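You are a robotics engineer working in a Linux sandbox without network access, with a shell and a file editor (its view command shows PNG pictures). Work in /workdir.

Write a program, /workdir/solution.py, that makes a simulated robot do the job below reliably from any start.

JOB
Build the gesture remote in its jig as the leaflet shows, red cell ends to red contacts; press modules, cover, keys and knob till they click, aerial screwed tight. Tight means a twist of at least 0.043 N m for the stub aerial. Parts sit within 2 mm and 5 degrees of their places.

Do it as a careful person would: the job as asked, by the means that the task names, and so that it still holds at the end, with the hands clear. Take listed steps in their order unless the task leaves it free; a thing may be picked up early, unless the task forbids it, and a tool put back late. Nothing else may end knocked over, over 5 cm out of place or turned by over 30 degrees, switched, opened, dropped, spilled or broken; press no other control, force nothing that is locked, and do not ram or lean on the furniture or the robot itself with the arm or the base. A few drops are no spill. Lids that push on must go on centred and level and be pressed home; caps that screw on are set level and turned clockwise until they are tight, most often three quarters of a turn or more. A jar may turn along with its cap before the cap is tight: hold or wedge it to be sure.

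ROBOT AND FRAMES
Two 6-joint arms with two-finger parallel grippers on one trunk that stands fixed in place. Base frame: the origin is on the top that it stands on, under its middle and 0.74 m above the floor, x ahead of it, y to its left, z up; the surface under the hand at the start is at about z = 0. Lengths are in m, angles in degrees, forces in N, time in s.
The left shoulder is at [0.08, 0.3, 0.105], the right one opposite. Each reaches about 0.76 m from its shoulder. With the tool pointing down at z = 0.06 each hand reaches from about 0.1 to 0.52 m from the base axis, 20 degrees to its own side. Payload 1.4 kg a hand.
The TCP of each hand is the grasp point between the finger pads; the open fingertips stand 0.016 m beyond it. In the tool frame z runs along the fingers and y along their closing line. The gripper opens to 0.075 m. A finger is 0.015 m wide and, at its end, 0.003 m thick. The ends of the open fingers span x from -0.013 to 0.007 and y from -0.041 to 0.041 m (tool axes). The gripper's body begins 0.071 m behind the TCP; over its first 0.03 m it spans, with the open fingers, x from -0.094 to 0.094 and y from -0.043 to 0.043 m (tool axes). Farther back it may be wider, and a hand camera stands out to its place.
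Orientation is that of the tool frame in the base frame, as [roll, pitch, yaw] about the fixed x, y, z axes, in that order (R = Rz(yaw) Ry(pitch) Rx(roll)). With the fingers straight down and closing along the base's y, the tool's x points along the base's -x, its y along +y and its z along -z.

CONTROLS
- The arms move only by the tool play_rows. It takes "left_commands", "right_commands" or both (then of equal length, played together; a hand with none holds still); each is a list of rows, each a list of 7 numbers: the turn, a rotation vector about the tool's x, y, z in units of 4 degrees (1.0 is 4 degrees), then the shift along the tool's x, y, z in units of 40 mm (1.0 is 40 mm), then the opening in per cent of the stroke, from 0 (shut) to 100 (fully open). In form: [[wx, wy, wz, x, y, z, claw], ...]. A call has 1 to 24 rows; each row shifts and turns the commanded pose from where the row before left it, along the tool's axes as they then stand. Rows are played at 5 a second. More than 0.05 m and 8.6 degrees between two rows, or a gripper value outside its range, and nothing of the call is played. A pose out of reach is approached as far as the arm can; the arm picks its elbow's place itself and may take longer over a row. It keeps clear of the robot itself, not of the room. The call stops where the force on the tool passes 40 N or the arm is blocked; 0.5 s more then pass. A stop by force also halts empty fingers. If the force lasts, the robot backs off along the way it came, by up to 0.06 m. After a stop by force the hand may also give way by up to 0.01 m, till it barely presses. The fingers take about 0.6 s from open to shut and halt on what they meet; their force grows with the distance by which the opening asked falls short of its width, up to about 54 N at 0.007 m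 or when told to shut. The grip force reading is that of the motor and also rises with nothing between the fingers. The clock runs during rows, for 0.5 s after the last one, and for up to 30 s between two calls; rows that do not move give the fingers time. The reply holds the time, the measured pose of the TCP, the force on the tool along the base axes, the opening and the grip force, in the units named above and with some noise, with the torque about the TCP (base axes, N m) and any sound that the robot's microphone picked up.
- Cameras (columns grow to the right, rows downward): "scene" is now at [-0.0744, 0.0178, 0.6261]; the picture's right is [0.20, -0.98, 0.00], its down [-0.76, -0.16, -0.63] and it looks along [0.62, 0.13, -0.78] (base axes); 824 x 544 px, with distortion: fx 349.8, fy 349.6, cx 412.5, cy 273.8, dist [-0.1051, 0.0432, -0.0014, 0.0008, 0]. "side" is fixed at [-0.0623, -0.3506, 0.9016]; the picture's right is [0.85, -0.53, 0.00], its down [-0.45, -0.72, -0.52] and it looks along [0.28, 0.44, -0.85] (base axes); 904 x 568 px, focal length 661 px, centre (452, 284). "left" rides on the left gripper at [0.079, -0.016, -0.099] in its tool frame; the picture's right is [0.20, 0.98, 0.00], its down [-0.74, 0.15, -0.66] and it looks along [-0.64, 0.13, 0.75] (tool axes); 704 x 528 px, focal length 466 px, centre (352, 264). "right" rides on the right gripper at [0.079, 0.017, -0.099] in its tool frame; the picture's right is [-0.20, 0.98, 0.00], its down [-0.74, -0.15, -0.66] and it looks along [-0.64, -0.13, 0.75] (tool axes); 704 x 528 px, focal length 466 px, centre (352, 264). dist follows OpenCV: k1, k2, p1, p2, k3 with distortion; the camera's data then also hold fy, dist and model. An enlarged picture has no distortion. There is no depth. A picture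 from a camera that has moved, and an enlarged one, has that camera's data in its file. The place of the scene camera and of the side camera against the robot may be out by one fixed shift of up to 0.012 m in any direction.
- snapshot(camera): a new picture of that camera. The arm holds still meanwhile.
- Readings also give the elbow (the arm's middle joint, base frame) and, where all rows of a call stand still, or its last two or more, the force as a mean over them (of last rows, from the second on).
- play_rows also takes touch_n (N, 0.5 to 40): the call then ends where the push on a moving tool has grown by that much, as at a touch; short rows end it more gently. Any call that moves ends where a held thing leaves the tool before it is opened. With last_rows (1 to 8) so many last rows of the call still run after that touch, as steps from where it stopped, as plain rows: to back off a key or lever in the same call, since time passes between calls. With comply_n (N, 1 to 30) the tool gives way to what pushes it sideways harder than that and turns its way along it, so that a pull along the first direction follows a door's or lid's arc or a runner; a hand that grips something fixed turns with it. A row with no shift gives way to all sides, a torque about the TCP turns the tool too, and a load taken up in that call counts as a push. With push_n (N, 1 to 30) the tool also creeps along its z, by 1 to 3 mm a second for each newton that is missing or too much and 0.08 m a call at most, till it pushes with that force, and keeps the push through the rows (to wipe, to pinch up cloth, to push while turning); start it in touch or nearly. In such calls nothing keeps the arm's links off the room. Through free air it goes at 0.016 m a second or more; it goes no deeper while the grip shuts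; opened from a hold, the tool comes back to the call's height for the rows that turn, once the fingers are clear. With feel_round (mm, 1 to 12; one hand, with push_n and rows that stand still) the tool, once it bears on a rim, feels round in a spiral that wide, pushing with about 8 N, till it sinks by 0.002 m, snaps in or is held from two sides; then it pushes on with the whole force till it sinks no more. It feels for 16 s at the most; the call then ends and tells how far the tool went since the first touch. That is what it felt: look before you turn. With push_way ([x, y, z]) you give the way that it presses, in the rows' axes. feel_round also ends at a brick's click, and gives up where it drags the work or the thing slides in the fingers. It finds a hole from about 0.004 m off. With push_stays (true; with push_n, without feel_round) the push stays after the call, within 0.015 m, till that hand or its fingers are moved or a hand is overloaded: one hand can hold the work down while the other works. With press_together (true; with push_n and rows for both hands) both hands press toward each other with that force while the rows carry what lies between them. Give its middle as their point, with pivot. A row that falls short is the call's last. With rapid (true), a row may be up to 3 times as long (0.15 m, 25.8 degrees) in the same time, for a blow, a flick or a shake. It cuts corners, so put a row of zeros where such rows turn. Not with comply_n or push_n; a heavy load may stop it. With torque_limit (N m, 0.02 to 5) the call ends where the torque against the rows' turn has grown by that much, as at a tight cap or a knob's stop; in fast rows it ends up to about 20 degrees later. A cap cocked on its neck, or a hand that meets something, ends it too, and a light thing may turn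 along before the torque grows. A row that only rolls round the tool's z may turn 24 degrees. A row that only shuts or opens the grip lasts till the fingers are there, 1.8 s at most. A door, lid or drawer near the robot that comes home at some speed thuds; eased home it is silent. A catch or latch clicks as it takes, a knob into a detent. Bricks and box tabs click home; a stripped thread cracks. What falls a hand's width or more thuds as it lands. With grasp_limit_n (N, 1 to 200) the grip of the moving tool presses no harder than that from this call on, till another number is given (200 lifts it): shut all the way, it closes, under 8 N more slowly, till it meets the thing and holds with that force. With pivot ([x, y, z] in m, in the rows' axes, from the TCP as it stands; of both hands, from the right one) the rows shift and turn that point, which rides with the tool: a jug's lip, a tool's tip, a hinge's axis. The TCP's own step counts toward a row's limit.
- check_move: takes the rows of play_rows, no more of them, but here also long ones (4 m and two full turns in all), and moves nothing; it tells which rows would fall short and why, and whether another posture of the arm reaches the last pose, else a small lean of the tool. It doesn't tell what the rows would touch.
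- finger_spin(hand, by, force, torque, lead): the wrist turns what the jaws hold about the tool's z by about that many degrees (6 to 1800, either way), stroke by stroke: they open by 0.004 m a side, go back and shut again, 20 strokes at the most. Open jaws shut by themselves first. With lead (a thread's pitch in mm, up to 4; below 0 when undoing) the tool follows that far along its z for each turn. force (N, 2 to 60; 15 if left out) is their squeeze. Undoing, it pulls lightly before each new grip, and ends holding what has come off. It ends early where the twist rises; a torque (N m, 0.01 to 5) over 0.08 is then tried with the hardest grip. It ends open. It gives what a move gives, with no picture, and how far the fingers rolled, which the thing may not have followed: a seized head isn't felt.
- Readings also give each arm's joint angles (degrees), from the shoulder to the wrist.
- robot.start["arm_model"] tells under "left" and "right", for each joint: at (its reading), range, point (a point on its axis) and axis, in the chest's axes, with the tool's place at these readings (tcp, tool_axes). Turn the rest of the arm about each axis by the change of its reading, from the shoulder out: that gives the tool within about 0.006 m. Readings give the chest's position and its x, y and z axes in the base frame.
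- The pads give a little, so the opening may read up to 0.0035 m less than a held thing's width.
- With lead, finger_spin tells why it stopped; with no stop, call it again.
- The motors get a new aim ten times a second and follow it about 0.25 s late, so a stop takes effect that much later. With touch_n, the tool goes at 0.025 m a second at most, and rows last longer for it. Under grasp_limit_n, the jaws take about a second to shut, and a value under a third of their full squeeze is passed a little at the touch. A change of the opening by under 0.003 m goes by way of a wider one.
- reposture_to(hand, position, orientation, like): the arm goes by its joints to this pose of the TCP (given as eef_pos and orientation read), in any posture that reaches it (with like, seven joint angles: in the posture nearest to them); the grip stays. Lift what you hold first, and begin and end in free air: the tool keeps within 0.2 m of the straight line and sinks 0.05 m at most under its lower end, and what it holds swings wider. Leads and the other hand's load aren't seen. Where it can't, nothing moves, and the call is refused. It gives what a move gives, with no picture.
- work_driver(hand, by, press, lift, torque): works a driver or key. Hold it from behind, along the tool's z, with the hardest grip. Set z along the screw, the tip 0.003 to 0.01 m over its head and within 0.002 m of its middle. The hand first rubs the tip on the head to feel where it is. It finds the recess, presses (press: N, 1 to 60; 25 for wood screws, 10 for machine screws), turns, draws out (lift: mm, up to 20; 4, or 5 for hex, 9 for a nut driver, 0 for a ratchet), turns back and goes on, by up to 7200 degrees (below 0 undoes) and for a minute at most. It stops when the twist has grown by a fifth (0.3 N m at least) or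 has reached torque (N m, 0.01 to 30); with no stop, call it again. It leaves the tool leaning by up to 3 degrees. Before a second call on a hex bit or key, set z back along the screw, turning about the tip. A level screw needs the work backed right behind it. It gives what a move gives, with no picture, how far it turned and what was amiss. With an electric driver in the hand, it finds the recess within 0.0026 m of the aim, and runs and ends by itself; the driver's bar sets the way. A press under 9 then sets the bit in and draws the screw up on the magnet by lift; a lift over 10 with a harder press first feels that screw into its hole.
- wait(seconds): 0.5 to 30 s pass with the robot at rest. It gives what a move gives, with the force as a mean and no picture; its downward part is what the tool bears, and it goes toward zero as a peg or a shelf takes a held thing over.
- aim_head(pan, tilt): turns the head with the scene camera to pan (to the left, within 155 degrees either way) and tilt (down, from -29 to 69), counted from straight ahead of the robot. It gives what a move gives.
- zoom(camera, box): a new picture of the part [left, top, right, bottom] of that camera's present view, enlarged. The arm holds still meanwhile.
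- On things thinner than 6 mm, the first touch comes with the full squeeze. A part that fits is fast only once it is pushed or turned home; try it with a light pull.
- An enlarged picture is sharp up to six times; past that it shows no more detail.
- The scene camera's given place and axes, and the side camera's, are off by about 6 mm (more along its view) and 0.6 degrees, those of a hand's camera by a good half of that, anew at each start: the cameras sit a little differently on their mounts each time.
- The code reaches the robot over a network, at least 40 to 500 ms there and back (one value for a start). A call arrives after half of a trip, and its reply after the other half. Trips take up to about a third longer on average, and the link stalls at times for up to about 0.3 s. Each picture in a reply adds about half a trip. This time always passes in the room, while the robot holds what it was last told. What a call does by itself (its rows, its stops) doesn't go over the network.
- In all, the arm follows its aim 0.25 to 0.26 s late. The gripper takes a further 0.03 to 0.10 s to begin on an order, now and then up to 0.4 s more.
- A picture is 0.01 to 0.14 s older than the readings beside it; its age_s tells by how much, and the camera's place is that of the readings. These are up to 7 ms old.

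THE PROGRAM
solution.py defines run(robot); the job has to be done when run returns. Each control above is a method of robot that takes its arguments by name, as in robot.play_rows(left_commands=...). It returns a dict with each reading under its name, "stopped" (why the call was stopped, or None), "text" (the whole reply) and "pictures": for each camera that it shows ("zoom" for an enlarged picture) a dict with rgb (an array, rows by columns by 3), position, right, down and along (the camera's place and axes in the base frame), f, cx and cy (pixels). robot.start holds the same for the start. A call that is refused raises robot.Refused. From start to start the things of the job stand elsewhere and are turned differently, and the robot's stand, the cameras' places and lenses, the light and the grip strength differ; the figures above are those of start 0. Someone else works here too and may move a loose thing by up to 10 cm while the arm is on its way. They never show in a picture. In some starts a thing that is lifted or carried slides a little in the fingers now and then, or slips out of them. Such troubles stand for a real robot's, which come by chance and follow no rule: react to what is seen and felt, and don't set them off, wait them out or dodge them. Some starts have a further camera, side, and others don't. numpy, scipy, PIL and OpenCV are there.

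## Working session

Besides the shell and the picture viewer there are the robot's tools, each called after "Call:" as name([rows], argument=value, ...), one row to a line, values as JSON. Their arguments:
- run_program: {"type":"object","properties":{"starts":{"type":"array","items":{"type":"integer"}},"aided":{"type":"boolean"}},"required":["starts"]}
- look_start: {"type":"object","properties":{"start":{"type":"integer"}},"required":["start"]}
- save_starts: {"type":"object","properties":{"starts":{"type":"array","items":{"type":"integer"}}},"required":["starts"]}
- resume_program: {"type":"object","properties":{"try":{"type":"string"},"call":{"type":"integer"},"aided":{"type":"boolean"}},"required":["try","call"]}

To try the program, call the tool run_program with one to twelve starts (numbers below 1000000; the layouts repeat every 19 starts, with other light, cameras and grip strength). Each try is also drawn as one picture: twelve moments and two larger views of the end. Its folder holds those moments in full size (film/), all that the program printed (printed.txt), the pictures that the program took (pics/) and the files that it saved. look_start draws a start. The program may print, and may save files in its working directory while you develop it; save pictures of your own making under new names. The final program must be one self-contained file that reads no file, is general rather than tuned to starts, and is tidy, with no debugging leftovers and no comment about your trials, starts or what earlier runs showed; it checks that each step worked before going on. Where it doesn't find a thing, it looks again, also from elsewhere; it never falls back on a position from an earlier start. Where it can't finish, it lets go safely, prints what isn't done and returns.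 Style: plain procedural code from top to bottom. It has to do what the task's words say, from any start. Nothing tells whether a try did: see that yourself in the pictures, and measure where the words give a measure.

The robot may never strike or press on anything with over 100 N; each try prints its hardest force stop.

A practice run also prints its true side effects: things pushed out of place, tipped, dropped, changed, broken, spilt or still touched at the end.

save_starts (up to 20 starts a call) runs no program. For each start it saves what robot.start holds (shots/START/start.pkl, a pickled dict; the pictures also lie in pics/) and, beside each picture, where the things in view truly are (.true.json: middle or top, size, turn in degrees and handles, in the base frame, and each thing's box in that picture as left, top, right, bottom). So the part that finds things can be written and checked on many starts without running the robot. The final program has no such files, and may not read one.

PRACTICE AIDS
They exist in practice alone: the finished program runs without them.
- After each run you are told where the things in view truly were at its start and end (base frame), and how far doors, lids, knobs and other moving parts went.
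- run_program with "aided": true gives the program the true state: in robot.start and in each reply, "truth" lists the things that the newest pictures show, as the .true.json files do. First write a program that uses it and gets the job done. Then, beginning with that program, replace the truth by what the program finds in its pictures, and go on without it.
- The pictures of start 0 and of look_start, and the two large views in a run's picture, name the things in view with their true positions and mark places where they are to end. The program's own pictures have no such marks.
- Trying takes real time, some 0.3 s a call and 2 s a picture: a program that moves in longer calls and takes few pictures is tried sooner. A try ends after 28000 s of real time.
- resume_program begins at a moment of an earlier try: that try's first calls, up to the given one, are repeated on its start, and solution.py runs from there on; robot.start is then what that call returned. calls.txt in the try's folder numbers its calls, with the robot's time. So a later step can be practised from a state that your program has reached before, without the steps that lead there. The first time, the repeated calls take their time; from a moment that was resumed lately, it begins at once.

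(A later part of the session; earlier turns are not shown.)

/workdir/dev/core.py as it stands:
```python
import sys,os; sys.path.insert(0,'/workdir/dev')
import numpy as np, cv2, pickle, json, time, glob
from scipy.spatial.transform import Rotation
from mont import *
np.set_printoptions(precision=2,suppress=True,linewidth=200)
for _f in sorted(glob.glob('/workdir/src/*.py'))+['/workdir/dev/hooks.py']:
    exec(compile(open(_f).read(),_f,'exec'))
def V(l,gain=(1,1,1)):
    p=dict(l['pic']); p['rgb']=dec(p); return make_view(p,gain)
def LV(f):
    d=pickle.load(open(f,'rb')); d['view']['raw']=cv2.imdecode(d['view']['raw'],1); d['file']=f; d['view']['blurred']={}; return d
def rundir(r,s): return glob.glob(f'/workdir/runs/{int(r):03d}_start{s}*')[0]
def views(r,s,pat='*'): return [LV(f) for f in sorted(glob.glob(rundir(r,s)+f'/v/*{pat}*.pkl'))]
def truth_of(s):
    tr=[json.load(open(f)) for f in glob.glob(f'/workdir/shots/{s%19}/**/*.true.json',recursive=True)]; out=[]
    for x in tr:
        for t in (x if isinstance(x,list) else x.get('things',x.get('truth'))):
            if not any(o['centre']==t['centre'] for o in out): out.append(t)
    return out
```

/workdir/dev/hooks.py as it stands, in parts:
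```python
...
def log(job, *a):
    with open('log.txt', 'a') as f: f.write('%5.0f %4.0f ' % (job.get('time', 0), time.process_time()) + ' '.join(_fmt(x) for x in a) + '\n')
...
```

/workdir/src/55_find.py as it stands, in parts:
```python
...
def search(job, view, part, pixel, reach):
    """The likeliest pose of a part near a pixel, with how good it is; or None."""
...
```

```bash
cd /workdir && grep -v '  search\|  view\|sink' runs/025_start79/log.txt | awk '$1>=235 && $1<=440' | cut -c1-200 | head -120
```

```text
  237   45 locate left 0.61 [0.1 0.3 -0.2 -0.0 0.1 0.1]
  237   45 remote 0.48 [-0.0 0.0 -0.0 -0.0 0.0 -0.0]
  237   46 placed cell [106.5 84.6 68.0 99.6 95.5 75.1] 0.62 [0.5 -0.6 -0.5 -2.5 -2.8 -0.4] off 1.01
  237   46 DONE cell fast False off 1.01
  237   46 checkpoint 155 after cell
  237   46 plan board left 0.31 True tilt 0.10 255.24 0.77  
  242   46 locate left 0.77 [0.5 -1.1 0.3 -0.1 0.0 -0.0]
  242   47 look board (0.54 0.67) [-0.5 -1.2 1.1] 0.27 27.44
  242   47 plan board left 0.01 True tilt 0.27 2.56 0.44  
  251   47 grip 41.00 40.30 [0.4 0.6 0.3] gap 5.00
  254   47   reply 167 stopped in row 6 (left hand): the held thing left the tool; the commanded pose is now the measured one  F [4.9 -1.9 0.9] [0.5 2.5 -1.7]
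  254   47 ERR 167 the board slipped from the fingers 
  254   47 checkpoint 167 after board
  267   49 found board [404.6 294.2 41.2] 0.13 0.54 0.81
  267   49 plan board left 0.80 True tilt 0.13 433.66 77.94  
  274   49 locate left 0.86 [2.1 -1.1 0.0 -0.2 0.0 0.1]
  274   49 look board (0.57 0.76) [0.5 -0.2 0.7] 0.39 26.86
  274   49 plan board left 0.01 True tilt 0.39 2.92 0.54  
  282   49 grip 42.00 41.40 [0.3 0.1 -1.0] gap 5.00
  288   49 checkpoint 188 over board
  288   50 locate left 0.71 [1.0 1.3 0.5 0.1 -0.3 0.3]
  288   50 remote 0.61 [-0.0 0.0 0.1 0.0 0.0 0.1]
  288   50 in hand board 0.47 [-0.1 0.1 -0.2 -0.3 -0.1 0.2] w 41.40 []
  288   50 aimed 1.17 0.35
  294   50 locate left 0.73 [0.2 0.1 -0.0 0.0 -0.1 0.1]
  294   50 remote 0.51 [-0.1 0.0 0.0 0.0 0.0 0.1]
  294   50 in hand board 0.47 [0.0 0.0 -0.0 0.0 -0.0 -0.0] w 41.40 []
  294   50 aimed 1.23 0.33
  297   50 over board [-0.3 0.1 8.4] [0.0 0.0 0.0]
  299   50 lowered board [-0.3 -0.0 -0.3]
  301   50 pushed 4 [-0.6 -0.2 -0.9] False
  301   50 release gap 5.00
  305   50 locate left 0.71 [0.1 -0.6 -1.1 0.1 0.1 -0.1]
  305   50 remote 0.62 [-0.1 0.0 0.0 0.0 -0.0 0.1]
  305   51 placed board [76.0 67.9 56.3] 0.41 [-0.1 -0.2 -0.3 0.1 -0.2 -0.2] off 0.64
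  305   51 DONE board fast False off 0.64
  305   51 checkpoint 205 after board
  305   51 plan screen module left 0.32 True tilt 0.76 92.40 1.04  
  309   51 locate left 0.39 [1.8 1.8 0.1 -0.0 -0.0 0.0]
  309   52 look screen module (0.66 0.89) [0.4 0.3 -0.3] 0.82 17.66
  309   52 plan screen module left 0.30 True tilt 0.82 1.36 0.14  
  316   52 grip 50.00 49.20 [-0.5 0.0 -0.8] gap 5.00
  321   52 checkpoint 217 over screen module
  321   52 locate left 0.50 [1.1 0.8 0.6 -0.1 0.0 0.2]
  321   52 remote 0.42 [0.0 0.0 -0.1 0.1 0.0 -0.0]
  321   52 in hand screen module 0.45 [1.5 -0.1 -1.0 0.3 0.9 0.6] w 49.20 [44.5 44.9 46.3 35.7 21.1 19.6 31.4 21.4]
  321   52 aimed 1.22 1.12
  327   52 locate left 0.51 [0.2 0.1 -0.4 0.1 -0.0 0.0]
  327   52 remote 0.41 [-0.0 0.0 -0.1 0.1 0.0 -0.0]
  327   53 in hand screen module 0.48 [0.3 -0.1 -0.4 0.0 -0.1 -0.0] w 49.20 []
  327   53 aimed 1.46 1.05
  332   53 over screen module [-0.2 0.1 6.3] [0.0 0.0 0.0]
  334   53 lowered screen module [-0.3 0.0 1.7]
  336   53   reply 233  {'heard': 'snap'} F [0.6 1.3 8.5] [-0.9 -0.2 0.1]
  336   53 pushed 7 [-0.3 0.2 -0.3] True
  336   53 release gap 2.00
  339   53 locate left 0.51 [0.4 -0.0 -0.7 0.1 0.1 0.0]
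  339   53 remote 0.44 [0.0 0.1 -0.1 0.1 0.0 -0.0]
  339   53 placed screen module [92.8 87.9 87.2] 0.48 [-0.1 -0.2 0.1 0.2 0.5 0.3] off 0.36
  339   53 DONE screen module fast True off 0.36
  339   53 checkpoint 237 after screen module
  339   53 plan tilt module left 0.64 True tilt 9.44 111.70 9.93  
  345   53 locate left 0.58 [0.8 0.0 -0.0 -0.1 0.1 0.0]
  345   54 look tilt module (0.69 0.85) [1.0 -1.9 -1.1] 1.51 17.02
  345   54 plan tilt module left 1.01 True tilt 8.65 4.57 1.64  
  354   54 grip 18.00 17.40 [0.5 0.9 0.1] gap 5.00
  362   54 checkpoint 252 over tilt module
  362   54 locate left 0.56 [0.2 0.1 -0.3 0.2 0.2 0.1]
  362   54 remote 0.45 [-0.1 -0.0 0.0 -0.0 0.0 -0.0]
  362   54 in hand tilt module 0.42 [-11.0 0.8 4.2 -0.0 -27.7 -0.3] w 17.40 [28.5 28.7 31.8 29.3 42.0 23.2 42.4 22.6]
  362   54 aimed 7.86 27.69
  368   54 locate left 0.43 [2.5 -0.6 -1.3 0.0 1.0 0.1]
  368   55 remote 0.31 [-0.1 0.1 -0.0 0.0 0.0 -0.0]
  368   55 in hand tilt module 0.42 [0.9 -0.0 -0.6 -0.4 1.8 -0.2] w 17.40 [41.6 41.4 22.9 35.0 44.2 38.5 37.1 29.2]
  368   55 aimed 7.30 25.95
  373   55 over tilt module [-0.1 0.3 5.6] [0.0 0.0 0.0]
  374   55 lowered tilt module [0.4 -0.7 1.9]
  377   55 pushed 7 [-0.4 2.6 -0.8] False
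  379   55 pushed 11 [-2.1 6.6 -6.9] False
  381   55 pushed 16 [-2.1 10.2 -8.1] False
  381   55 release gap 5.00
  385   55 locate left 0.44 [-0.6 0.3 -1.9 -0.9 0.4 0.1]
  385   55 remote 0.30 [-0.1 -0.3 -0.2 -0.0 0.1 -0.0]
  385   55 placed tilt module [-4.1 -11.1 -11.6] 0.03 [0.5 -0.1 -0.0 0.5 -0.3 1.1] off 0.67
  385   55 NOT YET tilt module fast False off inf
  385   55 checkpoint 274 after tilt module
  388   56 locate left 0.54 [-1.8 0.6 2.0 0.5 -0.6 -0.2]
  388   56 remote 0.44 [-0.0 -0.1 -0.0 -0.0 0.0 -0.0]
  388   56 placed tilt module [6.4 10.8 -18.3] 0.13 [-1.2 1.2 1.5 -4.2 -7.6 0.8] off 3.39
  388   56 NOT YET tilt module fast False off inf
  388   56 plan tilt module left 0.34 True tilt 8.70 11.06 8.28  
  390   56 locate left 0.52 [0.6 1.4 0.3 -0.0 -0.0 0.0]
  390   57 look tilt module (0.76 0.87) [-0.0 16.7 -3.1] 1.07 36.73
  390   57 plan tilt module left 0.38 True tilt 1.07 15.59 9.28  
  399   57 grip 18.00 17.80 [-0.2 -0.0 -0.4] gap 5.00
  405   57 checkpoint 292 over tilt module
  405   57 locate left 0.18 [-0.6 1.6 -2.5 0.5 -0.1 0.2]
  405   57 remote 0.09 [0.5 0.9 -0.0 -0.0 0.0 0.2]
  405   57 in hand tilt module 0.43 [1.1 0.1 -0.6 -1.0 -0.3 -1.5] w 17.80 [42.7 42.9 45.6 42.0 29.5 31.6 26.2 15.8]
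  405   57 aimed 1.16 1.78
  411   57 locate left 0.14 [0.1 -2.0 -1.3 0.4 -0.4 -0.3]
  411   57 remote 0.10 [0.6 -0.3 0.0 0.0 -0.0 0.1]
  411   58 in hand tilt module 0.43 [0.3 0.2 -0.4 -0.8 0.0 -0.8] w 17.40 [43.0 42.9 33.7 42.8 33.6 32.6 32.8 18.0]
  411   58 aimed 1.40 2.83
  414   58 over tilt module [-0.6 0.7 5.2] [0.0 0.0 0.0]
  416   58 lowered tilt module [0.4 -7.3 0.4]
  418   58 pushed 7 [0.3 -7.4 -2.2] False
  420   58 pushed 11 [0.2 -7.6 -2.7] False
  422   58 pushed 16 [0.3 -7.5 -3.1] False
  422   58 release gap 2.00
  425   58 locate left 0.09 [-1.0 -1.9 -3.5 0.1 0.2 0.1]
  425   58 remote 0.05 [-0.1 -0.1 0.0 -0.0 -0.0 0.0]
  425   58 placed tilt module [-15.3 -8.9 -5.0] 0.05 [0.4 0.0 7.4 0.8 -0.7 0.2] off 3.39
  425   58 NOT YET tilt module fast False off inf
  425   58 checkpoint 312 after tilt module
  427   58 travel fell short 26.84 6.97
  428   58 locate left 0.23 [-2.8 1.4 0.4 0.1 -0.1 0.1]
  428   58 remote 0.16 [0.1 0.0 0.0 -0.0 0.0 -0.1]
  428   59 placed tilt module [-9.6 -10.9 -2.4] 0.03 [-0.8 -2.0 7.4 2.8 0.8 -0.1] off 5.88
  428   59 NOT YET tilt module fast False off inf
```

```bash
cd /workdir && grep -n '  view' runs/025_start79/log.txt | awk '$2>=345 && $2<=430' | cut -c1-120; grep -i 'truth' runs/025_start79/log.txt | awk '$1>=345 && $1<=430' | cut -c1-200; cat dev/show.py; cat dev/hooks.py
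```

```text
337:  345   54   view 61 look tilt module
349:  362   54   view 62 aim
351:  362   54   view 63 hand tilt module
358:  368   55   view 64 aim
360:  368   55   view 65 hand tilt module
374:  385   55   view 66 aim
376:  385   55   view 67 placed tilt module
381:  388   56   view 68 aim
383:  388   56   view 69 placed tilt module
388:  390   57   view 70 look tilt module
400:  405   57   view 71 aim
402:  405   57   view 72 hand tilt module
409:  411   57   view 73 aim
411:  411   58   view 74 hand tilt module
424:  425   58   view 75 aim
426:  425   58   view 76 placed tilt module
432:  428   58   view 77 aim
434:  428   59   view 78 placed tilt module
440:  430   60   view 79 look tilt module
# usage: show.py run start n1,n2,.. [cols] [width]
from core import *
r,s=sys.argv[1:3]; ims=[];lab=[]
for n in sys.argv[3].split(','):
    for f in sorted(glob.glob(rundir(r,s)+('/v/%03d_*'%int(n) if n.isdigit() else f'/v/*{n}*'))):
        d=LV(f); ims.append(overlay(d['view'],d['things'])); lab.append(os.path.basename(f)[:-4])
mont(ims,cols=int(sys.argv[4]) if len(sys.argv)>4 else 3,w=int(sys.argv[5]) if len(sys.argv)>5 else 520,labels=lab)
# dev-only logging
import os, pickle, time, json
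DEV_UNITS = np.array([1000, 1000, 1000, 57.3, 57.3, 57.3])
def _fmt(x):
    if isinstance(x, np.ndarray): return '[' + ' '.join('%.1f' % v for v in x.ravel()) + ']'
    if isinstance(x, (float, np.floating)): return '%.2f' % x
    if isinstance(x, tuple): return '(' + ' '.join(_fmt(y) for y in x) + ')'
    return str(x)
def log(job, *a):
    with open('log.txt', 'a') as f: f.write('%5.0f %4.0f ' % (job.get('time', 0), time.process_time()) + ' '.join(_fmt(x) for x in a) + '\n')
def log_reply(job, r):
    job['time'] = r.get('time', job.get('time', 0))
    known = ('stopped', 'text', 'time', 'pictures', 'truth', 'chest position', 'chest axes', 'head pan, tilt', 'stops so far')
    extra = {k: v for k, v in r.items() if k not in known and not k.startswith('stopped') and not k.startswith(('left_', 'right_')) and 'allow a turn' not in k and k != 'taken' and 'times; it has' not in k}
    if r.get('stopped') or extra:
        log(job, '  reply', job['robot'].n, (r.get('stopped') or '')[:110], extra or '', 'F', np.array(r.get('left_wrist_force', [])), np.array(r.get('right_wrist_force', [])))
def log_trouble(job, e):
    import traceback
    log(job, 'ERR', job['robot'].n, e, '' if type(e) is RuntimeError else traceback.format_exc())
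def log_end(job):
    import resource
    log(job, 'END', job['robot'].n, [p['name'] for p in job['parts'] if not p['done']], 'MB', resource.getrusage(resource.RUSAGE_SELF).ru_maxrss // 1000)
    take = job['robot'].zoom(camera='scene', box=zoom_box(job, 'scene', carry(job['bench'], 0.04 * UP), 0.17)) if 'bench' in job else None
    if take: cv2.imwrite('end_zoom.jpg', take['pictures']['zoom']['rgb'][..., ::-1]); json.dump(take.get('truth', []), open('end_truth.json', 'w'))
def overlay(view,things,others=(),k=1,crop=None,gain=0.75,col=(0,255,255)):
    im=np.clip(view['raw']*view['gain'],0,255); im=(255*(im/255.)**gain).astype(np.uint8)
    im=cv2.resize(im,None,fx=k,fy=k,interpolation=cv2.INTER_CUBIC); allp=[]
    for i,(sh,T) in enumerate(things):
        e=visible_edges(view,sh,T,list(others)+[t for j,t in enumerate(things) if j!=i]+[t for t in view['in front'] if t[0] is not sh],700)
        if e is None: continue
        P=(project(view,carry(T,e['points']))+.5)*k-.5; allp.append(P)
        for p,pl in zip(P,e['plain']): 
            x,y=np.round(p).astype(int); im[y:y+1+(k>2),x:x+1+(k>2)]=(255,0,255) if pl else col
    if crop and allp:
        P=np.vstack(allp); c=(P.min(0)+P.max(0))/2; h=max(np.ptp(P,axis=0))/2*crop
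        im=cv2.getRectSubPix(im,(int(2*h),int(2*h)),tuple(map(float,c)))
    return im
def log_view(job, tag, view, things=(), **more):
    n = job['nview'] = job.get('nview', 0) + 1; os.makedirs('v', exist_ok=True)
    v = {**view, 'blurred': {}}; v['raw'] = cv2.imencode('.jpg', view['raw'], [cv2.IMWRITE_JPEG_QUALITY, 96, cv2.IMWRITE_JPEG_SAMPLING_FACTOR, cv2.IMWRITE_JPEG_SAMPLING_FACTOR_444])[1]
    state = [(p['name'], p['T'], p['done']) for p in job['parts']]
    pickle.dump(dict(tag=tag, view=v, things=list(things), bench=job.get('bench'), parts=state, **more), open('v/%03d_%s.pkl' % (n, tag.replace(' ', '_')), 'wb'))
    log(job, '  view', n, tag)
class Counting:
    def __init__(self, robot, n=0): self._r = robot; self.n = n; self.start = robot.start; self.Refused = robot.Refused; self.last = None
    def __getattr__(self, k):
        f = getattr(self._r, k)
        def g(**kw):
            r = f(**kw); self.n += 1; self.last = r
            return r
        return g
def checkpoint(job, tag, extra=None):
    os.makedirs('cp', exist_ok=True); r = job['robot']; job['robot'] = None
    keep = [{k: p.pop(k) for k in ('grips', 'fittings', 'widths', 'costs', 'fitting') if k in p} for p in job['parts']]
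    pics = {k: e['picture'] for k, e in job['eyes'].items()}
    for k, e in job['eyes'].items(): e['picture'] = {**pics[k], 'rgb': np.zeros(pics[k]['rgb'].shape[:2] + (0,), np.uint8)}
    pickle.dump((job, extra, r.n), open('cp/%04d_%s.pkl' % (r.n, tag.replace(' ', '_')), 'wb')); job['robot'] = r
    for p, k in zip(job['parts'], keep): p.update(k)
    for k, e in job['eyes'].items(): e['picture'] = pics[k]
    log(job, 'checkpoint', r.n, tag)
def restore(robot, f):
    job, extra, n = pickle.load(open(f, 'rb')); job['robot'] = Counting(robot, n)
    for p, q in zip(job['parts'], make_parts()):
        p.update({k: v for k, v in q.items() if k not in ('T', 'done', 'tries', 'fast', 'shunned')}); p.pop('fittings', None)
    update_bench(job); return job, extra
def log_truth(job, part, arm=None):
    if 'truth' not in job['robot'].start: return
    m = carry(goal_of(job, part), part['shape']['middle'])
    if arm:
        view = take_view(job, arm['side'], m, 0.07); log_view(job, 'lowered ' + part['name'], view, [(part['shape'], goal_of(job, part))])
    ts = [t for t in job['robot'].last.get('truth', []) if tname(t) == part['name']]
    if ts:
        t = min(ts, key=lambda t: np.linalg.norm(t['centre'] - m))
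        log(job, '   truth', part['name'], (np.array(t['centre']) - m) / MM, 'yaw', t['yaw'], 'tilt', t['tilt'], 'z', np.array(t['foot_top_z']) / MM - 18)
NAMES={'red-tipped cell':'cell','main board':'board','remote cover':'cover','speed knob':'knob'}
def tname(t): return NAMES.get(t['name'],t['name'].replace(' cap',''))
```

```bash
cd /workdir && python dev/show.py 25 79 61,63,65,67,70,72 3 480
```

```text
(no output)
```

View /tmp/a.png

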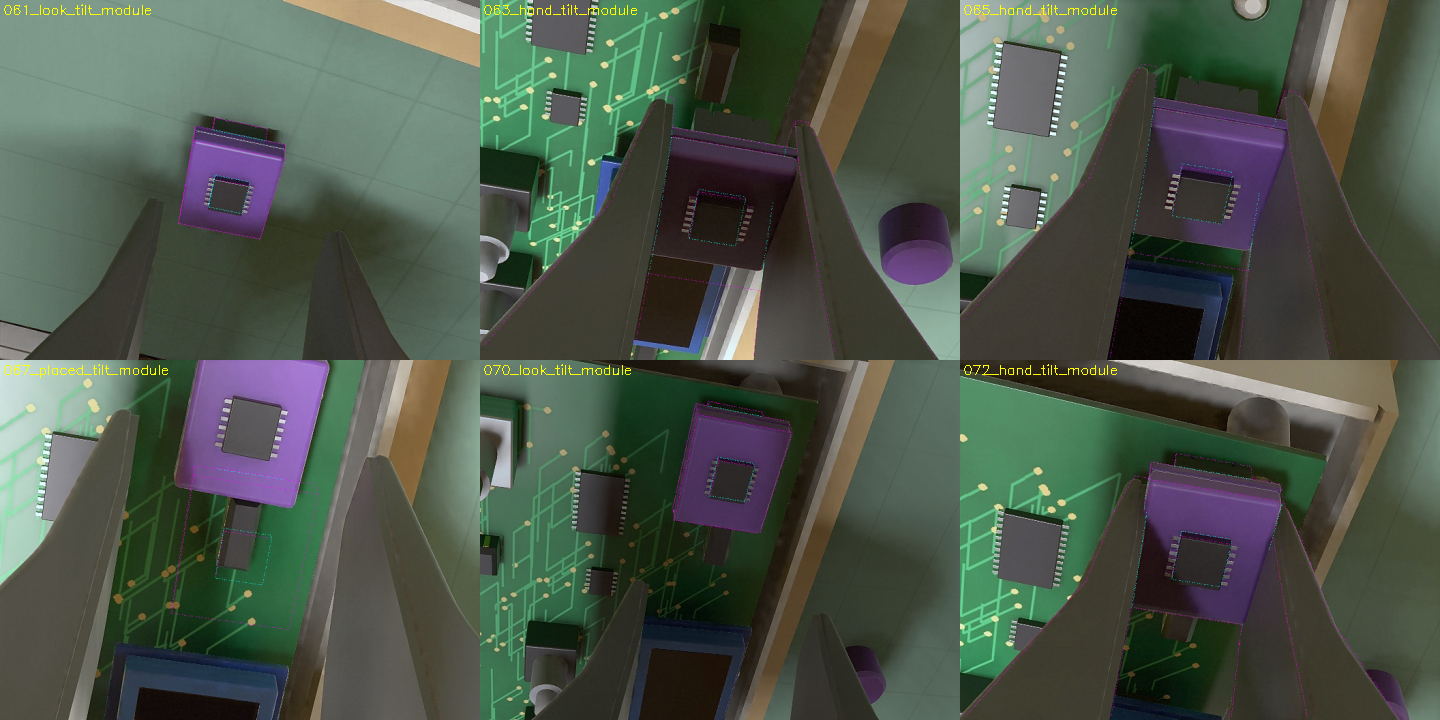

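```bash
cd /workdir && cat > dev/inhand.py <<'EOF'
import glob,re,sys,numpy as np
for d in sorted(sum([glob.glob('/workdir/runs/%03d_*'%int(r)) for r in sys.argv[1:]],[])):
    L=open(d+'/log.txt').read().split('\n')
    for i,l in enumerate(L):
        m=re.search(r'in hand (.*?) (\d\.\d\d) \[(.*?)\] w (\S+) \[(.*?)\]',l)
        if not m: continue
        v=np.array(m[3].split(),float)
        if np.linalg.norm(v[:3])>3.5 or np.linalg.norm(v[3:])>7 or float(m[2])<0.25:
            n=re.search(r'view (\d+)',L[i+1])[1]
            out=next((x for x in L[i:] if re.search('DONE|NOT YET|ERR| look ',x)),'')
            print(d[-11:],n,l[:5],m[1],m[2],'[%s]'%m[3],m[4],'[%s]'%' '.join(x[:-2] for x in m[5].split()),'->',out[11:50])
EOF
python dev/inhand.py 23 24 25
```

```text
Traceback (most recent call last):
  File "/workdir/dev/inhand.py", line 3, in <module>
    L=open(d+'/log.txt').read().split('\n')
      ~~~~^^^^^^^^^^^^^^
FileNotFoundError: [Errno 2] No such file or directory: '/workdir/runs/023_start0/log.txt'
```

```bash
cd /workdir && for s in 78 80 81 82 84 85 87 89 90 92 94; do echo "== $s $(grep END runs/025_start$s/log.txt | cut -c1-60)"; grep -E 'ERR|NOT YET' runs/025_start$s/log.txt | cut -c1-110 | head -12; done
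```

```text
== 78  1694   99 END 966 [] MB 237
  257   37 NOT YET cell fast False off 5.88
  262   38 NOT YET cell fast False off 5.52
  309   42 NOT YET cell fast False off 6.20
  313   42 NOT YET cell fast False off 4.17
  502   53 NOT YET board fast False off 7.07
  505   53 NOT YET board fast False off 6.70
  628   59 ERR 355 the tilt module is not where it was 
  987   78 ERR 565 the fingers did not get round the blue key 
== 80  1803  120 END 1136 [] MB 234
  225   44 NOT YET cell fast False off 12.06
  378   52 NOT YET cell fast False off 6.91
  382   53 NOT YET cell fast False off 6.69
  424   56 NOT YET cell fast False off 7.32
  481   61 NOT YET cell fast False off 5.64
  501   61 NOT YET cell fast False off 11.67
  563   67 NOT YET cell fast False off 10.77
  605   71 NOT YET cell fast False off 6.74
  607   72 NOT YET cell fast False off 6.42
  784   82 ERR 496 the fingers missed the tilt module 
  794   83 ERR 500 the tilt module is not where it was 
 1081   94 NOT YET cover fast False off 2.86
== 81  1577  128 END 966 ['aerial'] MB 245
  128   32 ERR 59 the cell is not where it was 
  520   55 ERR 309 the fingers did not get round the tilt module 
  560   61 ERR 328 found no steady way to grip the tilt module 
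 1189   95 ERR 728 the aerial is not where it was 
 1567  128 ERR 963 gave up on the aerial 
== 82  1762  219 END 1122 ['board', 'screen module', 'tilt module'
  189   43 NOT YET cell fast False off 6.84
  191   43 NOT YET cell fast False off 6.44
  273   50 NOT YET cell fast False off 5.93
  276   51 NOT YET cell fast False off 5.63
  310   54 NOT YET cell fast False off inf
  313   55 NOT YET cell fast False off 5.60
  388   62 NOT YET cell fast False off 5.89
  398   62 NOT YET cell fast False off 10.04
  421   69 ERR 319 the fingers missed the cell 
  551   87 ERR 386 the left hand was stopped 
  629   98 NOT YET cell fast False off inf
  633   99 NOT YET cell fast False off inf
== 84  1636  133 END 1135 [] MB 237
  156   39 NOT YET cell fast False off 6.73
  172   39 NOT YET cell fast False off 8.11
  207   44 NOT YET cell fast False off 5.38
  209   44 NOT YET cell fast False off 4.78
  313   55 NOT YET cell fast False off 5.51
  315   56 NOT YET cell fast False off 6.29
  351   60 NOT YET cell fast False off 3.54
  354   61 NOT YET cell fast False off 4.46
  386   65 NOT YET cell fast False off 4.58
  442   69 NOT YET cell fast False off 5.93
  457   69 NOT YET cell fast False off 5.99
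  495   73 NOT YET cell fast False off 8.20
== 85  1273   97 END 913 [] MB 491
  174   39 ERR 118 the cell is not where it was 
  556   61 ERR 429 the fingers did not get round the purple key 
  719   75 ERR 542 the fingers did not get round the green key 
== 87  1157   81 END 815 [] MB 251
== 89  1290   84 END 822 [] MB 236
  470   50 ERR 293 the buzzer is not where it was 
== 90  1358   95 END 942 [] MB 261
  232   42 NOT YET cell fast False off 10.36
  379   51 NOT YET board fast False off 8.44
  394   52 NOT YET board fast False off 5.52
  442   54 NOT YET board fast False off 9.24
  444   54 NOT YET board fast False off 9.01
== 92  1777  110 END 1011 [] MB 244
  248   39 NOT YET cell fast False off 8.44
  291   42 NOT YET cell fast False off 8.58
  794   68 NOT YET radio module fast False off inf
  813   69 NOT YET radio module fast False off inf
  958   78 ERR 538 the cover is not where it was 
== 94  1330   98 END 850 [] MB 256
  217   37 ERR 129 the cell is not where it was 
  270   47 ERR 154 the fingers did not get round the cell 
  812   79 ERR 529 the fingers did not get round the green key 
```

```bash
cd /workdir && rm -rf runs/*/pics; sed -i "s|    L=open(d+'/log.txt')|    if not glob.glob(d+'/log.txt'): continue\n    L=open(d+'/log.txt')|" dev/inhand.py; python dev/inhand.py 22 24 25 | cut -c1-170 | head -80
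```

```text
024_start58 128   777 buzzer 0.20 [5.9 1.8 5.8 -2.2 10.9 0.9] 14.60 [15 17 14 19 12 16 15 16] -> DONE buzzer fast True off 0.25
024_start64 55   343 cell 0.37 [1.0 0.3 -3.5 -0.4 1.8 0.5] 12.90 [36 37 28 29 28 7 28 7] -> NOT YET cell fast False off inf
024_start64 146   894 blue key 0.46 [-5.2 -0.9 5.5 0.6 4.4 0.7] 14.80 [] ->   view 147 look blue key
024_start64 166  1070 yellow key 0.69 [3.5 -0.0 -4.0 -0.5 2.1 -0.5] 14.80 [] ->   view 167 look yellow key
024_start69 34   204 cell 0.49 [3.6 -0.1 -1.5 -0.4 2.1 0.2] 13.00 [] -> DONE cell fast False off 0.25
024_start69 89   671 buzzer 0.35 [3.6 0.3 -1.8 -0.8 -0.6 0.1] 15.80 [34 9 8 9 8 12 17 13] -> DONE buzzer fast True off inf
024_start69 117   895 yellow key 0.64 [3.5 -0.1 -2.6 -0.1 -0.9 0.2] 14.70 [] ->   view 118 look yellow key
024_start69 127   991 green key 0.39 [5.7 -0.4 1.9 -0.9 4.1 -0.3] 15.00 [39 39 3 39 7 27 17 5] ->   view 128 look green key
024_start69 141  1142 red key 0.39 [-2.5 -1.0 5.7 0.4 0.2 -0.8] 14.70 [29 29 29 39 24 13 6 14] ->   view 142 look red key
024_start69 156  1252 white key 0.69 [4.3 0.0 -1.3 -0.2 0.2 0.1] 14.70 [] -> DONE white key fast True off 0.43
025_start78 46   349 cell 0.48 [1.9 0.0 -3.2 0.7 0.8 -0.3] 13.00 [] -> DONE cell fast False off 0.16
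025_start78 125  1021 blue key 0.58 [-1.6 -0.5 4.7 -0.3 1.1 -0.1] 14.80 [] -> DONE blue key fast True off 0.57
025_start79 30   181 cell 0.38 [-3.5 0.6 3.0 0.1 -2.4 -0.2] 12.90 [37 37 9 16 5 9 8 4] -> DONE cell fast False off 0.37
025_start79 63   362 tilt module 0.42 [-11.0 0.8 4.2 -0.0 -27.7 -0.3] 17.40 [28 28 31 29 42 23 42 22] -> NOT YET tilt module fast False off inf
025_start79 106   672 buzzer 0.13 [4.2 -0.3 0.6 0.1 0.2 0.2] 14.80 [12 8 6 8 6 6 8 4] -> NOT YET buzzer fast False off inf
025_start79 244  1501 radio module 0.22 [-1.7 -2.9 3.4 -2.1 0.5 -0.4] 17.00 [22 21 21 18 6 12 18 7] ->   view 245 look radio module
025_start80 28   203 cell 0.58 [-3.0 0.5 2.9 -0.1 -0.9 0.3] 12.90 [] -> NOT YET cell fast False off 12.06
025_start80 54   402 cell 0.51 [3.9 -0.2 -0.8 -0.0 0.3 -0.4] 13.10 [] -> NOT YET cell fast False off 7.32
025_start81 89   710 buzzer 0.19 [5.9 -0.1 -1.2 -1.1 -2.3 0.1] 15.90 [19 20 10 18 11 12 9 8] -> DONE buzzer fast True off 0.25
025_start81 110   855 blue key 0.54 [-1.9 -0.5 4.7 -0.1 1.8 0.5] 15.00 [] -> DONE blue key fast True off 0.14
025_start82 93   492 cell 0.15 [1.6 -3.4 -6.0 -2.0 21.8 -5.6] 13.10 [3 12 7 14 4 14 5 10] ->   view 94 look cell
025_start82 99   543 cell 0.32 [-2.0 0.4 -1.3 0.1 -9.3 2.1] 13.00 [18 26 28 28 31 20 26 12] -> ERR 386 the left hand was stopped 
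025_start82 100   560 cell 0.34 [1.1 -0.3 -3.8 0.5 22.1 -1.3] 13.00 [20 21 20 33 21 33 5 19] ->   view 101 look cell
025_start82 138   868 cell 0.41 [5.2 0.2 -2.4 -0.1 1.5 0.5] 13.10 [41 42 23 32 12 25 15 16] -> ERR 572 the cell lies awkwardly in the 
025_start84 68   369 cell 0.41 [1.7 0.3 -3.9 -0.2 5.6 0.1] 12.90 [40 40 29 33 19 13 18 12] -> NOT YET cell fast False off 4.58
025_start84 102   594 cell 0.46 [2.9 -0.1 -2.0 0.3 -1.3 -0.2] 12.90 [] -> NOT YET cell fast False off 8.96
025_start84 111   661 cell 0.36 [2.8 -0.4 -2.7 -0.2 -0.0 -0.4] 12.90 [36 35 25 19 9 12 11 12] -> NOT YET cell fast False off 5.24
025_start85 101   579 purple key 0.49 [-1.9 -0.5 3.4 0.5 -2.3 0.2] 11.50 [] ->   view 102 look purple key
025_start85 109   664 yellow key 0.24 [1.2 -0.3 1.7 0.2 -2.0 -0.4] 14.90 [24 24 23 29 17 13 12 7] ->   view 110 look yellow key
025_start87 127   789 white key 0.52 [5.4 2.0 -9.8 -0.0 -0.9 0.0] 15.00 [] ->   view 128 look white key
025_start92 45   328 cell 0.49 [0.8 -0.1 -3.5 -0.3 0.5 -0.4] 13.20 [] -> DONE cell fast False off 0.25
025_start92 59   457 board 0.44 [3.4 0.0 3.9 0.3 3.4 -0.2] 40.00 [44 43 29 44 13 19 11 15] -> DONE board fast False off 1.82
025_start92 69   581 screen module 0.48 [5.6 0.0 0.9 6.8 1.4 4.1] 23.10 [] ->   view 70 look screen module
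025_start92 89   762 radio module 0.43 [5.9 1.2 7.1 -1.6 28.3 -1.8] 16.90 [32 33 33 33 35 42 23 20] -> NOT YET radio module fast False off inf
025_start94 45   310 cell 0.66 [-1.5 -0.3 3.3 -2.5 1.4 -1.1] 50.00 [] ->   view 46 look cell
```

```bash
cd /workdir && cat dev/cells.py; grep -v '  search\|  view' runs/025_start84/log.txt | awk '$1>=125 && $1<=212' | cut -c1-150 | head -90
```

```text
import sys,glob,re
for d in sorted(sum([glob.glob(f'/workdir/runs/{int(r):03d}_start*') for r in sys.argv[1:]],[])):
    L=[l for l in open(d+'/log.txt') if 'view' not in l and 'search' not in l]; row=''
    for i,l in enumerate(L):
        if 'plan cell' in l and 'none' not in l: w=l.split(); plan='%s t%s'%(w[4][0],w[8][:4])
        if 'drawn' in l:
            g=lambda s: re.search(r'\[(.*?)\]',s).group(1)
            rest=L[i+1:i+12]; low=[x for x in rest if 'lowered' in x][0]; pl=[x for x in rest if 'placed cell' in x]
            print(d[-7:],plan,'| sink',g(L[i-1]),'F',L[i-1].split()[-1],'| drawn',g(l),'| low',g(low),'| gap',[x for x in rest if 'release' in x][0].split()[-1][:3],'|',re.findall(r'\[(.*?)\]',pl[0])[1] if pl else '', 'OK' if any('DONE' in x for x in rest) else 'no', 'LEFT' if any('left the tool' in x for x in rest) else '')
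  126   37    sink 22.00 [-0.3 -0.1 23.6] [0.4 -0.3 0.3] F 1.50
  127   37    sink 14 [-0.2 -0.5 15.0] [0.4 -0.4 0.3] F 1.50
  128   37    sink 9 [0.3 0.0 9.6] [0.4 -0.4 0.4] F 2.20
  129   37    sink 4 [-0.1 0.7 4.3] [0.4 -0.4 0.5] F 2.10
  130   37    sink 0 [-0.6 -0.4 -0.9] [0.4 -0.3 0.4] F 1.20
  132   37 grip 14.00 12.90 [-0.3 -0.6 -0.8] gap 5.00
  137   37 checkpoint 69 over cell
  137   37 locate right 0.67 [-1.1 0.8 -0.8 -0.1 0.3 0.2]
  137   37 remote 0.56 [-0.0 0.0 0.0 0.0 -0.0 0.0]
  137   37 in hand cell 0.42 [-1.1 -0.4 2.1 0.1 -1.7 -0.6] w 12.90 [41.6 42.0 18.8 41.4 10.9 17.0 10.8 14.3]
  137   37 aimed 1.14 1.85
  141   37    sink 19.00 [-0.9 -1.3 20.6] [-0.3 0.3 -0.5] F 1.80
  142   37    sink 16.00 [-1.1 -1.4 14.7] [-0.3 0.4 -0.4] F 0.20
  143   37    sink 13.00 [-0.2 -0.3 11.1] [-0.1 0.1 -0.1] F 0.60
  143   38 locate right 0.68 [0.8 -0.9 0.2 -0.0 0.1 -0.3]
  143   38 remote 0.54 [-0.0 -0.0 0.0 0.0 0.0 0.0]
  143   38 in hand cell 0.39 [-0.6 -0.0 0.6 -0.3 0.0 0.0] w 12.90 [39.0 39.0 18.9 35.7 17.3 15.0 11.3 13.4]
  143   38 aimed 1.57 1.85
  145   38    sink 10 [1.5 1.7 12.8] [1.2 -0.5 1.2] F -0.50
  146   38    sink 7 [0.4 0.1 6.9] [-0.1 -0.1 -0.1] F -0.10
  147   38    sink 4.50 [-1.2 -1.8 4.3] [-0.5 0.3 -0.2] F 2.50
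  147   38 dipped 8.54 [-1.2 -1.8 4.3] F 2.50
  149   38 drawn [1.1 3.3 4.8]
  153   38 lowered cell [-2.7 -1.2 1.3]
  153   38 release gap 5.00
  156   38 locate right 0.67 [-0.1 0.8 0.3 0.1 0.1 0.1]
  156   38 remote 0.56 [-0.1 -0.0 0.0 0.0 0.0 0.0]
  156   39 placed cell [40.9 64.8 61.0 72.0 70.5 39.4] 0.37 [-0.7 1.6 4.2 -8.1 1.1 -0.6] off 6.73
  156   39 NOT YET cell fast False off 6.73
  156   39 checkpoint 90 after cell
  172   39 locate left 0.70 [1.0 0.0 -0.3 0.3 0.2 0.1]
  172   39 remote 0.59 [-0.1 0.0 -0.0 -0.0 0.0 0.0]
  172   39 placed cell [79.5 90.4 96.7 102.5 88.1 70.8] 0.61 [-0.6 -2.8 3.2 -15.0 -4.5 -1.8] off 8.11
  172   39 NOT YET cell fast False off 8.11
  172   40 plan cell left 2.95 True tilt 24.92 9.10 15.43  
  175   40 locate left 0.51 [-0.8 -0.4 -0.3 0.1 0.1 -0.1]
  175   41 look cell (0.70 0.80) [0.1 -2.0 -0.7] 17.09 17.20
  175   41 plan cell left 2.81 True tilt 26.45 1.66 1.54  
  179   41    sink 22.00 [0.2 -1.0 22.6] [-0.3 0.1 -0.3] F 1.20
  180   41    sink 14 [-0.2 -0.3 14.8] [-0.3 0.0 -0.2] F 1.90
  181   41    sink 9 [1.0 0.2 10.9] [-0.4 -0.1 -0.2] F 1.10
  182   41    sink 4 [-0.0 0.1 4.6] [-0.5 -0.1 -0.2] F 1.40
  183   41    sink 0 [-0.1 -0.5 1.2] [-0.7 -0.3 -0.2] F 1.70
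  185   41 grip 14.00 12.90 [-0.9 -1.6 0.8] gap 5.00
  189   42 checkpoint 109 over cell
  189   42 locate left 0.65 [-0.8 -0.9 0.5 -0.1 -0.8 0.1]
  189   42 remote 0.55 [0.1 0.0 0.0 0.0 -0.0 0.0]
  189   42 in hand cell 0.32 [0.2 0.2 -1.1 -0.1 0.5 0.0] w 12.90 [31.5 31.5 12.6 22.6 13.3 14.5 21.6 17.8]
  189   42 aimed 1.65 0.48
  193   42    sink 19.00 [-0.8 0.5 19.9] [0.2 0.5 0.2] F -0.10
  194   42    sink 16.00 [-0.5 0.5 15.5] [0.1 0.4 0.3] F 1.00
  195   42    sink 13.00 [-1.3 -0.2 9.8] [0.1 0.3 0.1] F 0.10
  195   42 locate left 0.60 [0.3 0.7 -0.8 0.1 -0.3 0.1]
  195   42 remote 0.49 [0.1 -0.0 0.0 0.0 -0.1 0.0]
  195   43 in hand cell 0.39 [-0.1 0.1 0.1 -0.2 -0.4 0.2] w 12.90 [39.4 39.0 12.8 15.9 11.9 13.3 11.3 19.4]
  195   43 aimed 1.66 0.32
  197   43    sink 7 [0.1 2.5 7.2] [0.6 0.1 0.4] F 2.10
  198   43    sink 4.50 [0.6 -1.4 4.8] [-0.3 -0.2 -0.1] F 0.70
  198   43 dipped 8.29 [0.6 -1.4 4.8] F 0.70
  201   43 drawn [1.1 -0.1 4.0]
  204   43 lowered cell [-0.5 2.8 0.3]
  204   43 release gap 5.00
  207   43 locate left 0.64 [0.4 -0.2 0.1 0.0 0.1 0.0]
  207   43 remote 0.53 [0.0 -0.0 -0.0 0.0 -0.1 0.0]
  207   44 placed cell [80.3 51.0 27.8 58.6 57.3 84.8] 0.48 [0.3 2.1 4.4 12.4 4.3 -0.1] off 5.38
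  207   44 NOT YET cell fast False off 5.38
  207   44 checkpoint 129 after cell
  209   44 locate left 0.67 [0.2 0.2 0.3 -0.2 0.0 -0.0]
  209   44 remote 0.58 [0.1 -0.0 -0.0 -0.0 -0.0 0.0]
  209   44 placed cell [82.0 64.1 58.7 70.0 72.1 82.8] 0.45 [0.4 1.7 3.7 11.8 -4.8 -1.0] off 4.78
  209   44 NOT YET cell fast False off 4.78
  209   44 plan cell left 4.57 True tilt 14.53 28.90 18.63  
```

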